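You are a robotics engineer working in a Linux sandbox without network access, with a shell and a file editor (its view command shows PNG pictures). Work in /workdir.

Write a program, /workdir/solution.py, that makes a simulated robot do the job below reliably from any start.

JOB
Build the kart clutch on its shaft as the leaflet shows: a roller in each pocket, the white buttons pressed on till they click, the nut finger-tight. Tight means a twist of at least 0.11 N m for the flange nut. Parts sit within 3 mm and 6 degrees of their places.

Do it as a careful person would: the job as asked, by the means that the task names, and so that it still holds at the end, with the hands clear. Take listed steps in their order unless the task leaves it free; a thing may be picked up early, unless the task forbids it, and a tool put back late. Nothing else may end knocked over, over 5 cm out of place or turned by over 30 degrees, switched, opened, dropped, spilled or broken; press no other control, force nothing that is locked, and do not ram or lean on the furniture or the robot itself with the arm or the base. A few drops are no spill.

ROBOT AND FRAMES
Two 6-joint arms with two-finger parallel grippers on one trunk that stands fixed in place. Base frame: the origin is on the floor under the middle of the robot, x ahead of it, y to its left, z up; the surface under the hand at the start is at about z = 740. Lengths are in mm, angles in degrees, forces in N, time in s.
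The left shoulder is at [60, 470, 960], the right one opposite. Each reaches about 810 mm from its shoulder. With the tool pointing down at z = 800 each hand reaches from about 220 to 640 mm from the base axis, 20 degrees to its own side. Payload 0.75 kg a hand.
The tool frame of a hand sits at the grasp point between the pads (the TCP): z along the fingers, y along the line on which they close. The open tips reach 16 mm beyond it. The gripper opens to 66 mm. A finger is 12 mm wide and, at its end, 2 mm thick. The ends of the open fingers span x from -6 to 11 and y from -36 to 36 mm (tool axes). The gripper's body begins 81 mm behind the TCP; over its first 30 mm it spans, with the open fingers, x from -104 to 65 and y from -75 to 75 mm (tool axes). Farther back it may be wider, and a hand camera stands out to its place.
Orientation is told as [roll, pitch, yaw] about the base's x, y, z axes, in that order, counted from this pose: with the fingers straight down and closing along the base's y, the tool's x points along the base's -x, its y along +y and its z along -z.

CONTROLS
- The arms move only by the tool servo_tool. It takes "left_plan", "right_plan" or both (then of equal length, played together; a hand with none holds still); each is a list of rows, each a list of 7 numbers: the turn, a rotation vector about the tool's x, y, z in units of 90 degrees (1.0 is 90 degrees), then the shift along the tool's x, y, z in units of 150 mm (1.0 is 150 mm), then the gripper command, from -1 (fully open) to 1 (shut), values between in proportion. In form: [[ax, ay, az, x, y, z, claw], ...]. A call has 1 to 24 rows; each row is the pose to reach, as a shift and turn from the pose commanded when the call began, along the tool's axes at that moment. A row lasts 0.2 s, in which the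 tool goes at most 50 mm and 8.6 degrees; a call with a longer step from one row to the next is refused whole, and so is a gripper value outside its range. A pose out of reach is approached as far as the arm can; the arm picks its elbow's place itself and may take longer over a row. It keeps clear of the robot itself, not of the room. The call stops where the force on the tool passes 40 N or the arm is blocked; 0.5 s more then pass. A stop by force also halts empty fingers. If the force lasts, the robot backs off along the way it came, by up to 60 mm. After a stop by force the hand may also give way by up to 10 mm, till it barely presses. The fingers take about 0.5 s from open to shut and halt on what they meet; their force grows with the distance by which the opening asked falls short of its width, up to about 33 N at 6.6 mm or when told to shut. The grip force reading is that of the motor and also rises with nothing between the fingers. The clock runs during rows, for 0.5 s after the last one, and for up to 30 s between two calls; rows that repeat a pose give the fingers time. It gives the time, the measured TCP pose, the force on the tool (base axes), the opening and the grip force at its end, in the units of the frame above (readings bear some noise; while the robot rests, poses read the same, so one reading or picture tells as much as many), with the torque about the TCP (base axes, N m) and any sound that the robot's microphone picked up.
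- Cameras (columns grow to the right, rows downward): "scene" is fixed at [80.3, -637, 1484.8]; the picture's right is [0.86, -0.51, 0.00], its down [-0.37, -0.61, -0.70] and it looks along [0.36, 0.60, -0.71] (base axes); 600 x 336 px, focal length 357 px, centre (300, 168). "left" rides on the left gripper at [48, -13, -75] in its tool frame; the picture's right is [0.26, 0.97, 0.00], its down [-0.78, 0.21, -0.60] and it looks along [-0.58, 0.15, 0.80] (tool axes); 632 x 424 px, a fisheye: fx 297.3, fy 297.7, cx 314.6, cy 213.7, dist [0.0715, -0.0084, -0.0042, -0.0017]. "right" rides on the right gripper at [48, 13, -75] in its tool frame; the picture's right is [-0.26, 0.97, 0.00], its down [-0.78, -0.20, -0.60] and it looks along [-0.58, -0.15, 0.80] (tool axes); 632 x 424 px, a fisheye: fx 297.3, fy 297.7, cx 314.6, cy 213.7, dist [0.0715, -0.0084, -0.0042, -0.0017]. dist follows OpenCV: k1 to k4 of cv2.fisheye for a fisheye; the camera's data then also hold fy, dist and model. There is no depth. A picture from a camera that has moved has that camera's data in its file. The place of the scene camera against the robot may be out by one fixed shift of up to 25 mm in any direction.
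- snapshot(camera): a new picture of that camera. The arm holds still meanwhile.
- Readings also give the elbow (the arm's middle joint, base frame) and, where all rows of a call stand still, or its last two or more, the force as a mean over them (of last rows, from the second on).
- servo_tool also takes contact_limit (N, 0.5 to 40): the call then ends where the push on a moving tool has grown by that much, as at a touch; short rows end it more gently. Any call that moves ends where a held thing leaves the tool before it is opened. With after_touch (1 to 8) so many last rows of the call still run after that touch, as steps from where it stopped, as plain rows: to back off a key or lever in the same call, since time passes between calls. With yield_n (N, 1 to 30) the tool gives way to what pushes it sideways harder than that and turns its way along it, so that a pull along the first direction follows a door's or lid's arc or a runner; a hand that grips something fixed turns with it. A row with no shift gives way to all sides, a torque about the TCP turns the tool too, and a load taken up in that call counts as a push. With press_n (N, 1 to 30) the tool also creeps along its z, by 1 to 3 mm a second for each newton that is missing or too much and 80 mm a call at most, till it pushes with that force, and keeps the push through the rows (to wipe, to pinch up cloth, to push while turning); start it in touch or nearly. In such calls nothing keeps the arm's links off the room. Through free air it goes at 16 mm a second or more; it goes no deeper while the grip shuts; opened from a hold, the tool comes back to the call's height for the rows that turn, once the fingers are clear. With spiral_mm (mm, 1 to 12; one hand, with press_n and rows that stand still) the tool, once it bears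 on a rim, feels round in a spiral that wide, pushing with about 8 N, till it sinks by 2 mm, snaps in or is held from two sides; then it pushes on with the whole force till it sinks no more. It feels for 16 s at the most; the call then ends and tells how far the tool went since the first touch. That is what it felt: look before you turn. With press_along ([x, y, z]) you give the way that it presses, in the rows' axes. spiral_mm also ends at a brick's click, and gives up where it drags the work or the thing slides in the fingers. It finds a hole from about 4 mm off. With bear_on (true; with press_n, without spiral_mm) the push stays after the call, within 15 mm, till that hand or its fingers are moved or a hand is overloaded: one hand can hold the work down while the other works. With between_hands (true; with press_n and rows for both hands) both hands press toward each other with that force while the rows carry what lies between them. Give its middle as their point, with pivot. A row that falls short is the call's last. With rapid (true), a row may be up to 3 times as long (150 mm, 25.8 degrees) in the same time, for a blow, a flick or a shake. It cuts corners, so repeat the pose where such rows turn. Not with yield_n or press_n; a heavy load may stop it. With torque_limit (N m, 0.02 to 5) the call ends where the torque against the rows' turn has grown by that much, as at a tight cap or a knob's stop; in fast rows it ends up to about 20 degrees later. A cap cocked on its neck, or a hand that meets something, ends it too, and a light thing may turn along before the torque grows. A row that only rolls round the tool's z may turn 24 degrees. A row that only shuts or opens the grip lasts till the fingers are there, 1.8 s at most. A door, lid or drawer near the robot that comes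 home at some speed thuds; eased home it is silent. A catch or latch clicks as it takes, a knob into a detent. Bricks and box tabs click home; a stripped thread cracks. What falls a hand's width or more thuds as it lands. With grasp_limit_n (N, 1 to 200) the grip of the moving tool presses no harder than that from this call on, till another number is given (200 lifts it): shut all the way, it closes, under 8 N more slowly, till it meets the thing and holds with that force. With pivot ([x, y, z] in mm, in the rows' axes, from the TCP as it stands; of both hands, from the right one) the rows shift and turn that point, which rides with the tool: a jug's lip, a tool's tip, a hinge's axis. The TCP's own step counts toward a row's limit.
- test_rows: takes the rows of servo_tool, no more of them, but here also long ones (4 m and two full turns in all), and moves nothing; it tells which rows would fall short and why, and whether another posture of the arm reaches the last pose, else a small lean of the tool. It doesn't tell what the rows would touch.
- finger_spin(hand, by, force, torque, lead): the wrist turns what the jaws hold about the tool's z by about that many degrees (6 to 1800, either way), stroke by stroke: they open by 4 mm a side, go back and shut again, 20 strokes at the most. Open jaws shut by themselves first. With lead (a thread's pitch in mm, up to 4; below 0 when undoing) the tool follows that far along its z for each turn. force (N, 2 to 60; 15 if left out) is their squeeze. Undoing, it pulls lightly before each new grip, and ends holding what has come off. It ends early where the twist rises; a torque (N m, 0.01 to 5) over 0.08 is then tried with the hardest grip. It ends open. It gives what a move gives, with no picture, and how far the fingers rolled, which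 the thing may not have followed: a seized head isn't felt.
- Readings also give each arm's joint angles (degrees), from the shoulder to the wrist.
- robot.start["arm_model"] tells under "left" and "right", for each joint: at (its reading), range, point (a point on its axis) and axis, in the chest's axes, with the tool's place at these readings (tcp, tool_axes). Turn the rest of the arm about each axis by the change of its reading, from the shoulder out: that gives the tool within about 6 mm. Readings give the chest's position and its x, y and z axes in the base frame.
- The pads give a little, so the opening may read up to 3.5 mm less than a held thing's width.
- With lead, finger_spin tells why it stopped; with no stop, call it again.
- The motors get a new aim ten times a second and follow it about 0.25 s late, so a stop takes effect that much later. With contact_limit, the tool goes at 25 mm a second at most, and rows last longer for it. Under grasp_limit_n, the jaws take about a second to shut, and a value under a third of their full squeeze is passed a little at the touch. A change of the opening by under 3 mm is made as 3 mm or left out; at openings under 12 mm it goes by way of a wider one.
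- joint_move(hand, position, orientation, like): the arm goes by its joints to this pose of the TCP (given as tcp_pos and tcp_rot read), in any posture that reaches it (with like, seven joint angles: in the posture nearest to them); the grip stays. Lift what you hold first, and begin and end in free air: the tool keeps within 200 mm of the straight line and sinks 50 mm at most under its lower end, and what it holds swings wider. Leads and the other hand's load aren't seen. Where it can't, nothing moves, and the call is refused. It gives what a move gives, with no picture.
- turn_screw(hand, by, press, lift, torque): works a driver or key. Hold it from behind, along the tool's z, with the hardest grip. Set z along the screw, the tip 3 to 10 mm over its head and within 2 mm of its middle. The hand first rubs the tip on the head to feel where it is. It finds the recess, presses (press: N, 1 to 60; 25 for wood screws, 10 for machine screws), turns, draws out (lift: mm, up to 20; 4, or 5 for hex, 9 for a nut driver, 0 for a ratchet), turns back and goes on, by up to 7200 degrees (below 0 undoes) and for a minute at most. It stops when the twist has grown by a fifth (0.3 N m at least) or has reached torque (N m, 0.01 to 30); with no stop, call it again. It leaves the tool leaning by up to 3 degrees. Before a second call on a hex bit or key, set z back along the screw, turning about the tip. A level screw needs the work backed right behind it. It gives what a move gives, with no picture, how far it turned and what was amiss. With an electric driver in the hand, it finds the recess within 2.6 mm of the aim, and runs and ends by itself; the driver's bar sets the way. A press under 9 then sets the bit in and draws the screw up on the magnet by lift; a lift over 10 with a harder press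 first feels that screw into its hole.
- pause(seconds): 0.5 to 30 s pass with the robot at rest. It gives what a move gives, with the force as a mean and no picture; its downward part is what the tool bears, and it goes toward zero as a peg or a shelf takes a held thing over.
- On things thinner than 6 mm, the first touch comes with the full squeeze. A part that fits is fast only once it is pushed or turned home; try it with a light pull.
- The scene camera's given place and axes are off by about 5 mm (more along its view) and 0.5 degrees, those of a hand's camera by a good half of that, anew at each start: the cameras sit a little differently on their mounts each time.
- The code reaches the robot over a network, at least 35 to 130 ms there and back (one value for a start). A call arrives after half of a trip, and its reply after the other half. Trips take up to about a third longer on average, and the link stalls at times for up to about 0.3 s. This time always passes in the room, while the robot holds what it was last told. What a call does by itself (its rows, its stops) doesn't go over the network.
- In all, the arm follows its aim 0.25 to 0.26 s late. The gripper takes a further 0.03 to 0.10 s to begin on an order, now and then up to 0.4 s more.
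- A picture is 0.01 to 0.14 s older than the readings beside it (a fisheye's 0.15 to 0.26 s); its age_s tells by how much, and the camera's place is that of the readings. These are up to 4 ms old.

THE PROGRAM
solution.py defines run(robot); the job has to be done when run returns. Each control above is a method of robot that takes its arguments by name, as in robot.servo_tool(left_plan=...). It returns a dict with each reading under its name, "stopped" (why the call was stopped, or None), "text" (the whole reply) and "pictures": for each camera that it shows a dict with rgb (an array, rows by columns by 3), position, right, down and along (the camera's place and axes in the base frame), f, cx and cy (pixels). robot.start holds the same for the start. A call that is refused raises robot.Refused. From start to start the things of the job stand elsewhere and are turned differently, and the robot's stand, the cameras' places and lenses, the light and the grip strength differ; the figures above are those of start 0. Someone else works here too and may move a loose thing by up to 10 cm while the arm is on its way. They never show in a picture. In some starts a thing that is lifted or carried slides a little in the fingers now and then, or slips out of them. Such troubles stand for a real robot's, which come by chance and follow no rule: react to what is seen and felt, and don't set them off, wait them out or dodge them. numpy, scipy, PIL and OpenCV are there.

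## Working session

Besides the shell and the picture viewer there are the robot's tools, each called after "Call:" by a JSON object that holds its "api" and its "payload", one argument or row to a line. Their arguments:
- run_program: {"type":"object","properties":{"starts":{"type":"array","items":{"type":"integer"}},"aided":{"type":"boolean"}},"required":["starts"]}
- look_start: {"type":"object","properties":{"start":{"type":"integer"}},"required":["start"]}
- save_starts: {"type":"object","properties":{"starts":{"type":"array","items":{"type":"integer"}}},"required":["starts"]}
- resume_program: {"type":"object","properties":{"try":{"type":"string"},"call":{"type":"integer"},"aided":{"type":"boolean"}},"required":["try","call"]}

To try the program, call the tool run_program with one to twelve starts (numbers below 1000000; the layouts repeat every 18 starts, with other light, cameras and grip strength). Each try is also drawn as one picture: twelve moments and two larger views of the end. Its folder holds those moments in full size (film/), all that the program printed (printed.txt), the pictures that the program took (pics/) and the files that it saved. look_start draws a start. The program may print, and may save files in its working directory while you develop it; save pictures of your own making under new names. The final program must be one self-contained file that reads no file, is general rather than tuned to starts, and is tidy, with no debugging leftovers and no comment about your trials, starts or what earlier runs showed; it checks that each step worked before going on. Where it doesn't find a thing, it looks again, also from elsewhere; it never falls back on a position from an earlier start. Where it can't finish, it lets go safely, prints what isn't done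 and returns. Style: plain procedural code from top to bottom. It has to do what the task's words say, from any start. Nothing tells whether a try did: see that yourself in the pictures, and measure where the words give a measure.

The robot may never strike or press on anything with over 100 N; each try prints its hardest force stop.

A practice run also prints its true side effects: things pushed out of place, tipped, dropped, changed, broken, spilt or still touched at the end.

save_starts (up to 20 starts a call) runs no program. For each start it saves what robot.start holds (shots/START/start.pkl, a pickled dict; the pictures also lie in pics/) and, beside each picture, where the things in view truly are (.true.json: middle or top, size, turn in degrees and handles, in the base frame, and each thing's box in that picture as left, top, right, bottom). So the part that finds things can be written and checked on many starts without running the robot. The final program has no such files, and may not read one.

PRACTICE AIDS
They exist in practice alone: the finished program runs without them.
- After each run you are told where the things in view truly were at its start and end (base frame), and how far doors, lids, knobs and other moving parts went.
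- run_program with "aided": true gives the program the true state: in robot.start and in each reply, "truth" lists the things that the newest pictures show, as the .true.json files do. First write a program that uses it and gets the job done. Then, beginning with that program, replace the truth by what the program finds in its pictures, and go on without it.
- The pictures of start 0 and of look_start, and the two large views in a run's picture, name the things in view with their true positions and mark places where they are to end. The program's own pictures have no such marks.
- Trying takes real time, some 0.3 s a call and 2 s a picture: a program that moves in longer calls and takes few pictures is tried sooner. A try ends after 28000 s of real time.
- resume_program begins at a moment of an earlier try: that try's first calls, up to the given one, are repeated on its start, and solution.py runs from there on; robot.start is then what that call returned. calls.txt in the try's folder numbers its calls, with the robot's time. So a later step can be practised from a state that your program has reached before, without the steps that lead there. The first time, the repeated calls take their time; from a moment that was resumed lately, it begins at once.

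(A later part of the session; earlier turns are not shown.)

View /tmp/a.png

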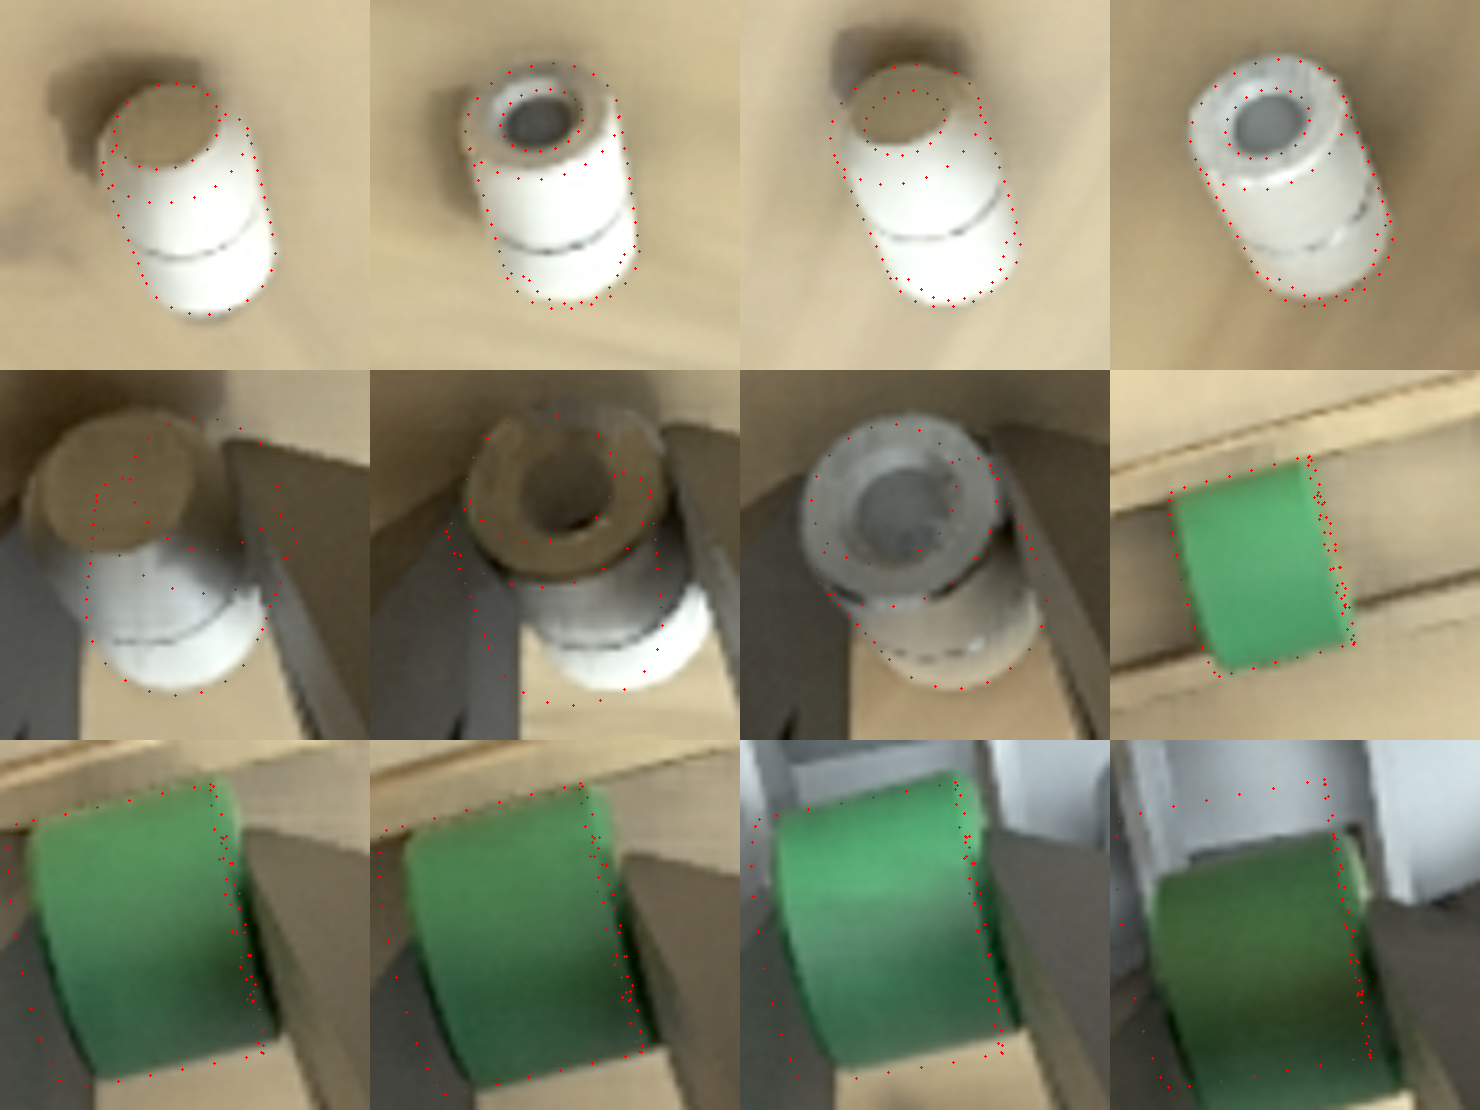

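```bash
cd /workdir; ls; ls src dev runs | head -100; wc -l src/*.py
```

```text
__pycache__
build.sh
dev
pics
runs
shots
solution.py
src
start0
dev:
base.py
cal0.pkl
e1.py
e2.py
e3.py
e4.py
e5.py
e6.py
e7.py
fitk.py
kin.py
lib.py
mont.py
mot.py
poses_009_start0.pkl
poses_009_start22.pkl
rz.py
sfm.py
show.py
spy.py
survopt.py
tcal.py
tfind.py
thand.py
thand2.py
tplan.py
tplan2.py
x1.py
x2.py
x3.py
x4.py
x5.py
x6.py

runs:
002_start1
003_start0
004_start0
005_start0
006_start0
007_start0
008_start0
009_start0
009_start22
010_start0
011_start0
011_start1
012_start0
013_start10
013_start11
013_start12
013_start13
013_start2
013_start22
013_start3
013_start5
013_start6
013_start7
013_start8
013_start9
014_start0
015_start0
015_start5
015_start6
016_start0
017_start5

src:
10_geometry.py
20_camera.py
25_hand.py
30_calibration.py
40_edges.py
50_motion.py
55_survey.py
60_find.py
65_plan.py
70_handling.py
80_rings.py
85_pockets.py
  142 src/10_geometry.py
  106 src/20_camera.py
   39 src/25_hand.py
   94 src/30_calibration.py
  128 src/40_edges.py
  132 src/50_motion.py
   37 src/55_survey.py
  173 src/60_find.py
  193 src/65_plan.py
  199 src/70_handling.py
   75 src/80_rings.py
  122 src/85_pockets.py
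 1440 total
```

```bash
cd /workdir; cat src/00* 2>/dev/null; cat src/10_geometry.py src/20_camera.py src/25_hand.py
```

```text
import cv2
import numpy as np
from scipy.spatial.transform import Rotation

# ---------------------------------------------------------------- geometry

HANDS = ('left', 'right')
OTHER = {'left': 'right', 'right': 'left'}
UP = np.array([0.0, 0.0, 1.0])
TOOL_DOWN = np.diag([-1.0, 1.0, -1.0])
TABLE = 740.0


def rot(vector):
    """Rotation matrix of a rotation vector in degrees."""
    return cv2.Rodrigues(np.radians(np.asarray(vector, float)))[0]


def rotvec(matrix):
    return Rotation.from_matrix(matrix).as_rotvec(degrees=True)


def rot_x(angle):
    return rot([angle, 0, 0])


def rot_y(angle):
    return rot([0, angle, 0])


def rot_z(angle):
    return rot([0, 0, angle])


def wrap(angle, period=360.0):
    return (angle + period / 2) % period - period / 2


def unit(vector):
    return vector / np.maximum(np.linalg.norm(vector, axis=-1, keepdims=True), 1e-9)


def heading(angle):
    """Level unit vector at an azimuth in degrees."""
    return np.array([np.cos(np.radians(angle)), np.sin(np.radians(angle)), 0.0])


def azimuth(vector):
    return np.degrees(np.arctan2(vector[1], vector[0]))


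def gap(a, b):
    """Level distance between two points."""
    return np.hypot(a[0] - b[0], a[1] - b[1])


def at_height(point, z):
    return np.array([point[0], point[1], z], float)


def tool_turn(facing, lean):
    """Tool axes with the camera looking toward `facing` and the fingers leaning that way."""
    return rot_z(facing) @ rot_y(-lean) @ TOOL_DOWN


# ---------------------------------------------------------------- kinematics
# Joint vectors: base turn, shoulder, elbow, forearm roll, wrist pitch, tool roll.

SHOULDER = {'left': np.array([60.0, 470.0, 959.6]), 'right': np.array([60.0, -470.0, 959.6])}
UPPER_ARM = np.array([60.0, 0.0, 300.0])
FOREARM, HAND_LENGTH = 300.0, 199.4
MIRROR = np.array([-1, 1, 1, -1, 1, -1])
LOAD = {'left': 0.0, 'right': 0.0}


def chain(hand, q):
    """Tool position and axes, and each joint's axis and pivot."""
    base = rot_z(q[0])
    upper = base @ rot_y(q[1])
    fore = upper @ rot_y(q[2])
    rolled = fore @ rot_z(q[3])
    pitched = rolled @ rot_y(q[4])
    tool = pitched @ rot_z(q[5])
    shoulder = SHOULDER[hand]
    elbow = shoulder + upper @ UPPER_ARM
    wrist = elbow + FOREARM * fore[:, 2]
    axes = np.array([base[:, 2], upper[:, 1], fore[:, 1], rolled[:, 2], pitched[:, 1], tool[:, 2]])
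    pivots = np.array([shoulder, shoulder, elbow, wrist, wrist, wrist])
    return wrist + HAND_LENGTH * tool[:, 2], tool, axes, pivots


def forward(hand, q):
    return chain(hand, q)[:2]


def jacobian(hand, q):
    """Tool shift (mm) and turn (degrees) for each degree of each joint."""
    tip, _, axes, pivots = chain(hand, q)
    return np.vstack([np.radians(np.cross(axes, tip - pivots).T), axes.T])


def inverse(hand, positions, turns):
    """Elbow-up joint angles for one or many tool poses; beyond the arm's length the elbow is straight."""
    wrist = positions - HAND_LENGTH * turns[..., 2] - SHOULDER[hand]
    upper, crank = np.linalg.norm(UPPER_ARM), np.arctan2(UPPER_ARM[0], UPPER_ARM[2])
    reach = np.clip(np.linalg.norm(wrist, axis=-1), 60, upper + FOREARM - 0.01)
    lift = np.arccos((upper ** 2 + reach ** 2 - FOREARM ** 2) / (2 * upper * reach))
    q0 = np.arctan2(wrist[..., 1], wrist[..., 0])
    q1 = np.arctan2(np.hypot(wrist[..., 0], wrist[..., 1]), wrist[..., 2]) - lift - crank
    q2 = np.arccos((reach ** 2 - upper ** 2 - FOREARM ** 2) / (2 * upper * FOREARM)) + crank
    rest = Rotation.from_euler('ZY', np.stack([q0, q1 + q2], -1)).inv().as_matrix() @ turns
    return np.degrees(np.stack([q0, q1, q2, np.arctan2(rest[..., 1, 2], rest[..., 0, 2]),
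                                np.arccos(np.clip(rest[..., 2, 2], -1, 1)),
                                np.arctan2(rest[..., 2, 1], -rest[..., 2, 0])], -1))


def weight_torque(hand, q):
    """Rough torque of the arm's weight and its load about each joint, in N m."""
    tip, tool, axes, pivots = chain(hand, q)
    shoulder, elbow, wrist = pivots[1:4]
    places = np.array([(shoulder + elbow) / 2, (elbow + wrist) / 2, wrist, wrist + 90 * tool[:, 2],
                       tip + 10 * tool[:, 2]])
    masses = np.array([1.2, 1.0, 0.6, 0.7, LOAD[hand]])
    carried = np.arange(6)[:, None] <= np.array([1, 2, 4, 5, 5])
    levers = ((places - pivots[:, None]) * (masses * carried)[..., None]).sum(1)
    return (np.cross(levers, -0.0098 * UP) * axes).sum(1)


def read_joints(hand, reply):
    """Joint angles of a reply, sharpened with the finer tool and elbow readings."""
    listed = np.delete(reply[hand + '_joint angles'], 2) * (MIRROR if hand == 'left' else 1)
    turn = Rotation.from_euler('xyz', reply[hand + '_tcp_rot'], degrees=True).as_matrix() @ TOOL_DOWN
    tip, tool, axes, pivots = chain(hand, listed)
    elbow = np.zeros((3, 6))
    elbow[:, :2] = np.radians(np.cross(axes[:2], pivots[2] - pivots[:2]).T)
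    weights = np.repeat([10, 20, 2, 25], [3, 3, 3, 6])
    rows = np.vstack([jacobian(hand, listed), elbow, np.eye(6)])
    errors = np.r_[reply[hand + '_tcp_pos'] - tip, rotvec(turn @ tool.T),
                   reply[hand + '_elbow'] - pivots[2], np.zeros(6)]
    return listed + np.linalg.lstsq(rows * weights[:, None], errors * weights, rcond=None)[0]


# ---------------------------------------------------------------- true poses
# The readings come from the motors. The true pose is the read one corrected by
# joint offsets, sag under the arm's weight, and a shifted base and camera mount.

TERMS = {'offset': [1.0, 1.5, 1.5, 2.0, 2.0, 3.0], 'sag': [0.0, 0.05, 0.1, 0.2, 0.2, 0.0],
         'base_shift': [3.0] * 3, 'base_turn': [0.4] * 3, 'mount_shift': [3.0] * 3, 'mount_turn': [0.3] * 3}
ARM = {hand: {term: np.zeros(len(spread)) for term, spread in TERMS.items()} for hand in HANDS}


def true_tool(hand, q):
    """True tool position and axes at these joint readings."""
    arm = ARM[hand]
    tip, tool = forward(hand, q + arm['offset'] + arm['sag'] * weight_torque(hand, q))
    base = rot(arm['base_turn'])
    return SHOULDER[hand] + arm['base_shift'] + base @ (tip - SHOULDER[hand]), base @ tool


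def rough_joints(hand, positions, turns):
    """Joint readings for one or many true tool poses, leaving out the sag."""
    arm = ARM[hand]
    base = rot(arm['base_turn'])
    positions = SHOULDER[hand] + (positions - SHOULDER[hand] - arm['base_shift']) @ base
    return inverse(hand, positions, base.T @ turns) - arm['offset']


def joints_for(hand, position, turn):
    """Joint readings at which the tool truly has this pose."""
    q = rough_joints(hand, position, turn)
    return q - ARM[hand]['sag'] * weight_torque(hand, q)


def mount(hand):
    """The camera's place and axes in the tool frame."""
    arm = ARM[hand]
    place, axes = arm['lens']['mount']
    return place + arm['mount_shift'], rot(arm['mount_turn']) @ axes


def locate(view):
    """Give a picture its true tool and camera pose."""
    tip, tool = true_tool(view['hand'], view['q'])
    place, axes = mount(view['hand'])
    view.update(tip=tip, tool=tool, eye=tip + tool @ place, axes=tool @ axes)
    return view


# ---------------------------------------------------------------- pictures

def learn_lens(hand, reply):
    picture = reply['pictures'][hand]
    tool = Rotation.from_euler('xyz', reply[hand + '_tcp_rot'], degrees=True).as_matrix() @ TOOL_DOWN
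    axes = np.array([picture['right'], picture['down'], picture['along']]).T
    ARM[hand]['lens'] = {
        'focal': np.array([picture['f'], picture.get('fy', picture['f'])]),
        'centre': np.array([picture['cx'], picture['cy']]),
        'dist': np.array(picture['dist']) if 'dist' in picture else None,
        'mount': (tool.T @ (np.array(picture['position']) - reply[hand + '_tcp_pos']),
                  Rotation.from_matrix(tool.T @ axes).as_matrix())}


def to_pixels(hand, local):
    """Pixels of points given in the camera's axes."""
    lens = ARM[hand]['lens']
    side = np.maximum(np.hypot(local[..., 0], local[..., 1]), 1e-9)
    angle = np.arctan2(side, local[..., 2])
    if lens['dist'] is None:
        radius = np.tan(np.minimum(angle, 1.5))
    else:
        angle = np.minimum(angle, 1.4)
        radius = angle * np.polyval(np.r_[lens['dist'][::-1], 1], angle ** 2)
    return lens['centre'] + lens['focal'] * local[..., :2] * (radius / side)[..., None]


def project(view, points):
    return to_pixels(view['hand'], (points - view['eye']) @ view['axes'])


def sample(image, pixels, interpolation=cv2.INTER_LINEAR):
    """Values of an image at an array of pixel positions; zero outside."""
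    grid = np.ascontiguousarray(pixels.reshape(-1, pixels.shape[-2], 2), np.float32)
    values = cv2.remap(image, grid, None, interpolation)
    return values.reshape(pixels.shape[:-1] + image.shape[2:])


def blur(image, sigma):
    return cv2.GaussianBlur(image, (0, 0), sigma)


def disc(radius):
    return cv2.getStructuringElement(cv2.MORPH_ELLIPSE, (2 * int(radius) + 1,) * 2)


def level_grid(low, high, z, step=1.0):
    """Points of a level rectangle; rows run along x, columns along y."""
    x, y = np.meshgrid(np.arange(low[0], high[0], step), np.arange(low[1], high[1], step), indexing='ij')
    return np.dstack([x, y, np.full_like(x, z)])


def top_view(view, grid, flattest=0.5):
    """The picture resampled on a level grid, and where that is of use."""
    pixels = project(view, grid)
    steepness = (view['eye'][2] - grid[..., 2]) / np.linalg.norm(grid - view['eye'], axis=-1)
    seen = (sample(view['clear'], pixels, cv2.INTER_NEAREST) > 0) & (steepness > flattest)
    return sample(view['rgb'], pixels).astype(np.float32), seen


# ---------------------------------------------------------------- the hand's shape

def lattice(xs, ys, zs):
    return np.array([[x, y, z] for x in xs for y in ys for z in zs], float)


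FINGER_TIP = np.array([3.0, 0.6, 15.8])
HAND_BODY = np.vstack([lattice((-22, 0, 22), np.linspace(-75, 75, 8), (-76,)),
                       lattice((-22, 22), np.linspace(-75, 75, 8), (-102,)),
                       lattice((42, 63), (-22, 0, 22), (-72, -92)),
                       lattice((-108, -85, -62, -38), (-24, 0, 24), (-100, -135)),
                       lattice((-28, 28), (-26, 0, 26), (-125, -150, -175, -200))])


def finger_points(width, side):
    """Points on one finger, in the tool frame."""
    return np.array([[x, FINGER_TIP[1] + side * (width / 2 + y), FINGER_TIP[2] - depth]
                     for depth in (0, 4, 9, 15, 22, 30, 42, 56, 72, 90)
                     for x in np.linspace(-2 - 0.39 * min(depth, 58), 8 + 0.3 * min(depth, 62), 3)
                     for y in (0.14 * depth, 2 + 0.44 * min(depth, 60))])


def clear_of_fingers(view):
    """Mask of the pixels that show neither a finger nor the dark rim of the lens."""
    hand = view['hand']
    place, axes = mount(hand)
    hidden = np.zeros(view['rgb'].shape[:2], np.uint8)
    for side in (-1, 1):
        pixels = to_pixels(hand, (finger_points(view['width'], side) - place) @ axes).reshape(-1, 6, 2)
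        for near, far in zip(pixels, pixels[1:]):
            cv2.fillConvexPoly(hidden, cv2.convexHull(np.vstack([near, far]).round().astype(np.int32)), 1)
    hidden = cv2.dilate(hidden, disc(4))
    lens = ARM[hand]['lens']
    rows, columns = np.indices(hidden.shape)
    off_axis = np.hypot(columns - lens['centre'][0], rows - lens['centre'][1]) / lens['focal'][0]
    clear = ((hidden == 0) & (off_axis < 1.1)).astype(np.uint8)
    return cv2.copyMakeBorder(clear[3:-3, 3:-3], 3, 3, 3, 3, cv2.BORDER_CONSTANT)
```

```bash
cd /workdir; cat src/30_calibration.py src/40_edges.py src/50_motion.py src/55_survey.py
```

```text
# ---------------------------------------------------------------- self-calibration

BENCH_LOW, BENCH_HIGH, MAP_STEP = (150, -720), (790, 720), 2.0


def grain_marks(view):
    """Knots and specks of the bench top: places, rays in the camera's axes, descriptors."""
    low = np.maximum(view['eye'][:2] - 480, BENCH_LOW)
    grid = level_grid(low, np.minimum(view['eye'][:2] + 480, BENCH_HIGH), TABLE)
    top, seen = top_view(view, grid)
    logs = np.log(blur(top, 1.2) + 8)
    tint = logs - np.median(logs[seen], axis=0)
    light = tint.mean(2)
    wood = seen & (np.linalg.norm(tint - light[..., None], axis=2) < 0.17) & (light > -0.6)
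    wood = cv2.morphologyEx(wood.astype(np.uint8), cv2.MORPH_CLOSE, disc(4)) & seen
    grey, weight = np.log(top.mean(2) + 8), wood.astype(np.float32)
    detail = (grey - blur(grey * weight, 12) / (blur(weight, 12) + 1e-4)) * weight
    detail = np.clip(128 + 300 * blur(detail, 0.9), 0, 255).astype(np.uint8)
    sift = cv2.SIFT_create(nfeatures=1500, contrastThreshold=0.012, edgeThreshold=6)
    spots = {k.pt: cv2.KeyPoint(*k.pt, k.size, 0, k.response, k.octave)
             for k in sift.detect(detail, cv2.erode(wood, disc(6))) if k.size < 14}
    if len(spots) < 12:
        return None
    spots, descriptors = sift.compute(detail, list(spots.values()))
    places = np.array([grid[0, 0] + [k.pt[1] - 0.25, k.pt[0] - 0.25, 0] for k in spots])
    return places, unit((places - view['eye']) @ view['axes']), descriptors


def match_marks(a, b, radius, tolerance):
    """Rays of the marks that two pictures have in common."""
    apart = np.hypot(*(a[0][:, None, k] - b[0][None, :, k] for k in range(2)))
    unlike = (a[2] ** 2).sum(1)[:, None] + (b[2] ** 2).sum(1) - 2 * a[2] @ b[2].T + 1e8 * (apart > radius)
    nearest = unlike.argmin(1)
    best = np.partition(unlike, 1, axis=1)
    first = np.flatnonzero((best[:, 0] < 300 ** 2) & (best[:, 0] < 0.72 * best[:, 1])
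                           & (unlike.argmin(0)[nearest] == np.arange(len(nearest))))
    if len(first) < 12:
        return None
    warp, agreed = cv2.findHomography(a[0][first, :2], b[0][nearest[first], :2], cv2.RANSAC, tolerance)
    if warp is None or agreed.sum() < 12:
        return None
    first = first[agreed.ravel() > 0]
    return a[1][first], b[1][nearest[first]]


def adjust_terms(views, pairs):
    """Fit the correction terms so that matched rays meet on the bench; gives the misfit in mm."""
    slots = [(hand, term, k, spread) for hand in HANDS for term, spreads in TERMS.items()
             for k, spread in enumerate(spreads) if spread]
    spreads = np.array([slot[3] for slot in slots])
    owners = [np.concatenate([[pair[k]] * len(pair[2]) for pair in pairs]) for k in (0, 1)]
    rays = [np.concatenate([pair[k] for pair in pairs]) for k in (2, 3)]

    def misfit(values):
        for (hand, term, k, _), value in zip(slots, values):
            ARM[hand][term][k] = value
        eyes = np.array([locate(view)['eye'] for view in views])
        axes = np.array([view['axes'] for view in views])
        hits, ranges = [], 0
        for owner, ray in zip(owners, rays):
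            way = np.einsum('nij,nj->ni', axes[owner], ray)
            length = (TABLE - eyes[owner, 2]) / way[:, 2]
            hits.append(eyes[owner, :2] + way[:, :2] * length[:, None])
            ranges = ranges + length
        return ((hits[0] - hits[1]) * (700 / ranges)[:, None]).ravel()

    values = np.array([ARM[hand][term][k] for hand, term, k, _ in slots])
    for softness in (8, 3, 1.5, 0.7, 0.7):
        errors = misfit(values)
        slopes = np.array([misfit(values + 0.01 * step) - errors for step in np.eye(len(slots))]).T / 0.01
        weighted = slopes.T * (0.5 / (1 + (errors / softness) ** 2))
        values -= np.linalg.solve(weighted @ slopes + np.diag(spreads ** -2.0),
                                  weighted @ errors + values / spreads ** 2)
    return np.median(np.abs(misfit(values)))


def calibrate(views):
    """Find the arms' correction terms from the survey; tells whether that worked."""
    for radius, tolerance in ((90, 3.0), (7, 1.3)):
        marks = [grain_marks(locate(view)) for view in views]
        pairs = []
        for i, a in enumerate(marks):
            for j, b in enumerate(marks[:i]):
                common = match_marks(a, b, radius, tolerance) if a and b else None
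                if common:
                    pairs.append((i, j) + common)
        if len(pairs) < len(views):
            return False
        misfit = adjust_terms(views, pairs)
    tied = [views[k]['hand'] for k in {k for pair in pairs for k in pair[:2]}]
    print('calibration: %d marks, misfit %.2f mm' % (sum(len(pair[2]) for pair in pairs), misfit))
    return misfit < 0.7 and all(tied.count(hand) >= 6 for hand in HANDS)


# ---------------------------------------------------------------- shapes of the parts
# An outline is an array of short 3D strokes: [..., n, (point, direction), xyz].

def circle(radius, z, centre=(0, 0)):
    angles = np.linspace(0, 2 * np.pi, int(12 + 1.5 * radius), endpoint=False)
    out = np.c_[np.cos(angles), np.sin(angles), 0 * angles]
    return np.stack([radius * out + [centre[0], centre[1], z], np.cross(UP, out)], 1)


def segment(a, b):
    a, b = np.array(a, float), np.array(b, float)
    count = int(np.clip(np.linalg.norm(b - a) / 2, 2, 14))
    points = a + np.outer((np.arange(count) + 0.5) / count, b - a)
    return np.stack([points, np.tile(unit(b - a), (count, 1))], 1)


def repeated(strokes, angles):
    return np.vstack([np.vstack(strokes) @ rot_z(angle).T for angle in angles])


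POST_RADIUS, POCKET_RADIUS, POCKET_FLOOR = 41.6, 34.0, 14.0
POSTS, POCKETS = (30, 150, 270), range(0, 360, 60)

# A part's own z is its axis. Cones are (radius, z, radius, z) of an outer face; rims are
# (radius, z, side it is seen from); marks are further strokes on the upper side.
SHAPES = {
    'shaft': {'cones': [(8.5, 98, 8.5, 109.5), (6, 112.3, 6, 125)], 'rims': [(5, 126, 1)]},
    'collar': {'cones': [(8.5, 31, 8.5, 60), (22, 16.5, 22, 28.5)], 'rims': [(21.5, 29.3, 1)]},
    'spacer': {'cones': [(15.9, 0.8, 15.9, 9.2)], 'rims': [(15.8, 9.4, 1), (9.1, 9.7, 1)]},
    'fixed sheave': {'cones': [(52, 0, 52, 2), (12, 20, 12, 58)], 'rims': [(52, 2, 1), (11.7, 58, 1), (9, 58, 1)]},
    'idler': {'cones': [(16.9, 0.8, 16.9, 13.2)], 'rims': [(16.8, 13.4, 1), (12.9, 13.6, 1)]},
    'sliding sheave': {
        'cones': [], 'rims': [(52, 21.5, 1), (49, 21.5, 1), (16.5, 32, 1), (12.9, 32, 1)],
        'marks': np.vstack([repeated([segment((24, y, 22), (47, y, 22)) for y in (-10.4, -8.65, 8.65, 10.4)], POCKETS),
                            repeated([circle(4.75, 23.5, (POST_RADIUS, 0)), circle(2.4, 33.5, (POST_RADIUS, 0))],
                                     POSTS)])},
    'roller': {'cones': [(9, -6.5, 9, 6.5)], 'rims': [(9, 6.5, 1), (9, -6.5, -1), (5.5, 6.5, 1), (5.5, -6.5, -1)]},
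    'button': {'cones': [(6.5, -10.5, 6.5, 8.5), (6.5, 8.5, 4.5, 10.5)],
               'rims': [(4.5, 10.5, 1), (6.5, -10.5, -1), (3.5, -10.5, -1)]},
    'ramp plate': {
        'cones': [], 'rims': [(49.7, 4, 1), (14.7, 16, 1), (9.3, 16, 1)],
        'marks': repeated([segment((34, -7.5, 4), (34, 7.5, 4)), segment((34, 7.5, 4), (49, 7.5, 4)),
                           segment((34, -7.5, 4), (49, -7.5, 4))], POSTS)},
    'washer': {'cones': [(15.9, 0.6, 15.9, 4.4)], 'rims': [(15.8, 4.5, 1), (6.6, 4.7, 1)]},
    'nut': {'cones': [(12.5, 0, 12.5, 2)], 'rims': [(12.5, 2, 1), (6, 14, 1), (12.5, 0, -1), (6, 0, -1)],
            'marks': repeated([segment((9, -5.2, 14), (9, 5.2, 14))], POCKETS)}}


def outline_of(kind, eye):
    """The strokes of a part that show from an eye given in the part's own axes."""
    shape, level = SHAPES[kind], unit(at_height(eye, 0))
    strokes = [circle(radius, z) for radius, z, side in shape['rims'] if (eye[2] - z) * side > 0]
    if 'marks' in shape and eye[2] > 20:
        strokes.append(shape['marks'])
    for low_radius, low, high_radius, high in shape['cones']:
        aside = np.degrees(np.arccos(min(low_radius / np.hypot(eye[0], eye[1]), 1)))
        for side in (-1, 1):
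            out = rot_z(side * aside) @ level
            strokes.append(segment(low_radius * out + low * UP, high_radius * out + high * UP))
        for radius, z, far in ((low_radius, low, eye[2] > low), (high_radius, high, eye[2] < high)):
            ring = circle(radius, z)
            if far:
                strokes.append(ring[ring[:, 0] @ level > radius * np.cos(np.radians(aside))])
    return np.vstack(strokes)


# ---------------------------------------------------------------- fitting outlines to pictures

def edge_field(view, sigma):
    """Colour gradient products of a picture, and where they are free of the fingers."""
    if ('edges', sigma) not in view:
        image = blur(np.sqrt(view['rgb'].astype(np.float32) + 4), sigma)
        dx, dy = (cv2.Sobel(image, cv2.CV_32F, k, 1 - k, scale=sigma / 8) for k in (1, 0))
        products = [(a * b).sum(2) for a, b in ((dx, dx), (dx, dy), (dy, dy))]
        view['edges', sigma] = np.dstack(products) * view['clear'][..., None]
    return view['edges', sigma]


def edge_support(view, strokes, sigma):
    """For each stroke, how clearly the picture has an edge along it (0 to 1)."""
    pixels = project(view, strokes[..., 0, :])
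    along = unit(project(view, strokes[..., 0, :] + 0.2 * strokes[..., 1, :]) - pixels)
    xx, xy, yy = np.moveaxis(sample(edge_field(view, sigma), pixels), -1, 0)
    across = xx * along[..., 1] ** 2 - 2 * xy * along[..., 0] * along[..., 1] + yy * along[..., 0] ** 2
    strength = np.maximum(across, 0) / np.sqrt(xx + yy + 1e-6) * (across / (xx + yy + 1e-6))
    return strength / (strength + 0.5)


def posed(outline, positions, turns):
    """An outline at several poses."""
    strokes = np.einsum('nij,skj->nski', turns, outline, optimize=True)
    strokes[:, :, 0] += positions[:, None]
    return strokes


def fit_pose(views, kind, position, turn, shifts, twists=(), stiffness=0.0):
    """Search the pose at which a part's outline lies best on the pictures' edges.

    `shifts` and `twists` are the vectors (mm, degrees) by which it may be off.
    Gives the position, the turn and the mean support of the visible strokes.
    """
    moves = np.array([np.r_[v, 0, 0, 0] for v in shifts] + [np.r_[0, 0, 0, v] for v in twists]).reshape(-1, 6)
    sights = []
    for view in views:
        outline = outline_of(kind, (view['eye'] - position) @ turn)
        shown = sample(view['clear'], project(view, outline[:, 0] @ turn.T + position)[None], cv2.INTER_NEAREST)[0]
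        sights.append((view, outline, shown.sum()))

    def poses(amounts):
        steps = amounts @ moves
        return position + steps[:, :3], Rotation.from_rotvec(steps[:, 3:], degrees=True).as_matrix() @ turn

    def support(amounts, sigma):
        total = sum(edge_support(view, posed(outline, *poses(amounts)), sigma).sum(1) for view, outline, _ in sights)
        return total / max(sum(shown for _, _, shown in sights), 20)

    chance = np.random.default_rng(0)
    amounts = chance.uniform(-1, 1, (150 * len(moves), len(moves)))
    for sigma in (2.4, 2.4, 1.5, 1.5, 0.9, 0.9, 0.9, 0.9):
        scores = support(amounts, sigma) - stiffness * (amounts ** 2).sum(1)
        best = amounts[np.argsort(-scores)[:4 + 3 * len(moves)]]
        scatter = chance.normal(size=(40 * len(moves), len(best))) @ (best - best[0]) * (1.3 / np.sqrt(len(best)))
        scatter += chance.normal(size=scatter.shape) * 0.008 * sigma
        amounts = np.vstack([best, np.clip(best[0] + scatter, -1, 1)])
    positions, turns = poses(best[:1])
    return positions[0], turns[0], support(best[:1], 0.9)[0]


# ---------------------------------------------------------------- moving the arms
# Each joint rests short of its aim by a bias, a sag and a friction band. These are
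# learnt from the readings and added to the aims.

JOINT_LOW = np.array([-150, -60, 20, -160, 16, -168])
JOINT_HIGH = np.array([150, 68, 160, 160, 122, 168])
LAG_START = np.array([[0, 0, 0.28], [0, -0.11, 0.55], [0, -0.08, 0.5],
                      [0, -0.5, 0.17], [0, -0.6, 0.17], [0, 0, 0.4]])


def take_readings(reply):
    for hand in HANDS:
        ARM[hand].update(q=read_joints(hand, reply), width=reply[hand + '_width'],
                         force=np.array(reply[hand + '_contact_force']))
    return reply


def pose(hand):
    return true_tool(hand, ARM[hand]['q'])


def lag_terms(hand, q, ways):
    return np.c_[np.ones(6), weight_torque(hand, q), ways]


def aim_for(hand, q, ways=np.zeros(6)):
    """The aim that brings the joints to q when they arrive moving in the given ways."""
    return q + (ARM[hand]['lag'] * lag_terms(hand, q, ways)).sum(1)


def learn_lag(hand, wanted, ways):
    """Kalman step on the lag of each joint that was meant to move."""
    arm = ARM[hand]
    for k, terms in enumerate(lag_terms(hand, wanted, ways)):
        if ways[k]:
            doubt = arm['doubt'][k] + np.diag([0.1, 0, 0.01]) ** 2
            gain = doubt @ terms / (terms @ doubt @ terms + 0.08 ** 2)
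            arm['lag'][k] += gain * np.clip(wanted[k] - arm['q'][k], -0.6, 0.6)
            arm['doubt'][k] = doubt - np.outer(gain, terms @ doubt)


def set_aim(robot, hand, aim):
    """Give the arm an absolute aim, so that the aim is known again."""
    tip, tool = forward(hand, aim)
    angles = Rotation.from_matrix(tool @ TOOL_DOWN.T).as_euler('xyz', degrees=True)
    take_readings(robot.joint_move(hand=hand, position=tip.tolist(), orientation=angles.tolist()))
    ARM[hand]['aim'] = aim


def step_size(hand, a, b):
    """The step between two joint vectors as a share of the longest row."""
    (tip_a, tool_a), (tip_b, tool_b) = forward(hand, a), forward(hand, b)
    return max(np.linalg.norm(tip_b - tip_a) / 48, np.linalg.norm(rotvec(tool_a.T @ tool_b)) / 8.3)


def play(robot, hand, aims, **options):
    """Send joint aims as rows; tells whether they all ran as asked."""
    arm = ARM[hand]
    rows = []
    for before, aim in zip([arm['aim']] + list(aims), aims):
        rows += list(np.linspace(before, aim, int(step_size(hand, before, aim) * 1.1) + 2)[1:])
    for batch in np.array_split(rows, -(-len(rows) // 24)):
        tip, tool = forward(hand, arm['aim'])
        plan = [[*rotvec(tool.T @ turn) / 90, *tool.T @ (place - tip) / 150, arm['claw']]
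                for place, turn in (forward(hand, aim) for aim in batch)]
        reply = take_readings(robot.servo_tool(**{hand + '_plan': plan}, **options))
        arm['aim'] = batch[-1]
        if reply['stopped']:
            arm['aim'] = arm['q']
            return False
        if 'out of reach' in reply['text']:
            set_aim(robot, hand, aim_for(hand, arm['q']))
            return False
    return True


def follow(robot, hand, path, pace=0.7, free=True):
    """Move smoothly through joint readings; `free` says that nothing is touched on the way."""
    path = np.array([ARM[hand]['q']] + list(path))
    lengths = np.cumsum([0] + [step_size(hand, a, b) + np.abs(b - a).max() / 30 + 1e-6
                               for a, b in zip(path, path[1:])])
    ramp = np.arange(1.0, int(lengths[-1] / pace) + 5)
    speeds = np.minimum(1, np.minimum(ramp / 3, ramp[::-1] / 4))
    marks = lengths[-1] * np.cumsum(speeds) / speeds.sum()
    wanted = np.array([np.interp(marks, lengths, joint) for joint in path.T]).T
    steps = np.diff(wanted, axis=0, prepend=path[:1])
    ways = np.sign(steps) * (np.abs(steps) > 1e-4)
    aims = [aim_for(hand, q, way) for q, way in zip(wanted, ways)]
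    done = play(robot, hand, aims + aims[-1:] * 5)
    if done and free:
        learn_lag(hand, path[-1], ways[-1])
    return done


def rest(robot, hand, rows=2):
    """Let the joints sit in the middle of their friction."""
    return play(robot, hand, [aim_for(hand, ARM[hand]['q'])] * rows)


def nudged(hand, q, point, shift, twist=0.0, joints=(1, 3, 4, 5)):
    """Joint readings that shift a point of the tool and twist it about the vertical, by these joints."""
    joints, q = list(joints), q.copy()
    tip, start = true_tool(hand, q)
    goal = tip + start @ point + shift
    weights = np.array([1, 1, 1 if 1 in joints else 0.02, 1])
    for _ in range(3):
        tip, tool = true_tool(hand, q)
        slopes = jacobian(hand, q + ARM[hand]['offset'])
        slopes[:3] += np.radians(np.cross(slopes[3:].T, tool @ point).T)
        slopes = slopes[[0, 1, 2, 5]][:, joints] * weights[:, None]
        error = np.r_[goal - tip - tool @ point, twist - rotvec(tool @ start.T)[2]] * weights
        q[joints] += np.linalg.solve(slopes.T @ slopes + 0.01 * np.eye(len(joints)), slopes.T @ error)
    return q


def set_grip(robot, hand, width):
    """Open the fingers to a width, or shut them with 0."""
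    ARM[hand]['claw'] = float(np.clip(1 - width / 33, -1, 1))
    rest(robot, hand, 5)
    return ARM[hand]['width']


def wake_arms(robot):
    take_readings(robot.start)
    for hand in HANDS:
        learn_lens(hand, robot.start)
        spread = np.abs(LAG_START) * 0.25 + [0.1, 0, 0]
        ARM[hand].update(claw=-1.0, lag=LAG_START.copy(), doubt=np.array([np.diag(s ** 2) for s in spread]))
    for hand in HANDS:
        set_aim(robot, hand, aim_for(hand, ARM[hand]['q']))


# ---------------------------------------------------------------- looking round

SURVEY = np.array([[27, 41, 46, 21, 86, -109], [2, 23, 72, -21, 84, -89], [8, 28, 70, -17, 118, -12],
                   [0, 32, 60, 14, 118, 21], [18, 32, 62, 18, 117, 2], [35, 38, 47, 17, 77, 90],
                   [45, 32, 66, -10, 62, 40], [11, -7, 112, 17, 89, 7]], float)
PARKED = np.array([0.0, -10, 100, 0, 90, 0])


def sided(hand, q):
    """The right arm's joint vector mirrored for the left."""
    return q * MIRROR if hand == 'left' else q


PARK = {hand: sided(hand, PARKED) for hand in HANDS}


def look(robot, hand):
    rest(robot, hand)
    picture = robot.snapshot(camera=hand)['pictures'][hand]
    view = locate({'hand': hand, 'q': ARM[hand]['q'], 'width': ARM[hand]['width'], 'rgb': picture['rgb']})
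    view['clear'] = clear_of_fingers(view)
    return view


def survey(robot):
    """Pictures of the whole bench from both hands."""
    views = []
    for hand in HANDS:
        follow(robot, hand, [PARK[hand]])
    for hand in HANDS:
        for q in SURVEY:
            follow(robot, hand, [sided(hand, q)])
            views.append(look(robot, hand))
        follow(robot, hand, [PARK[hand]])
    return views
```

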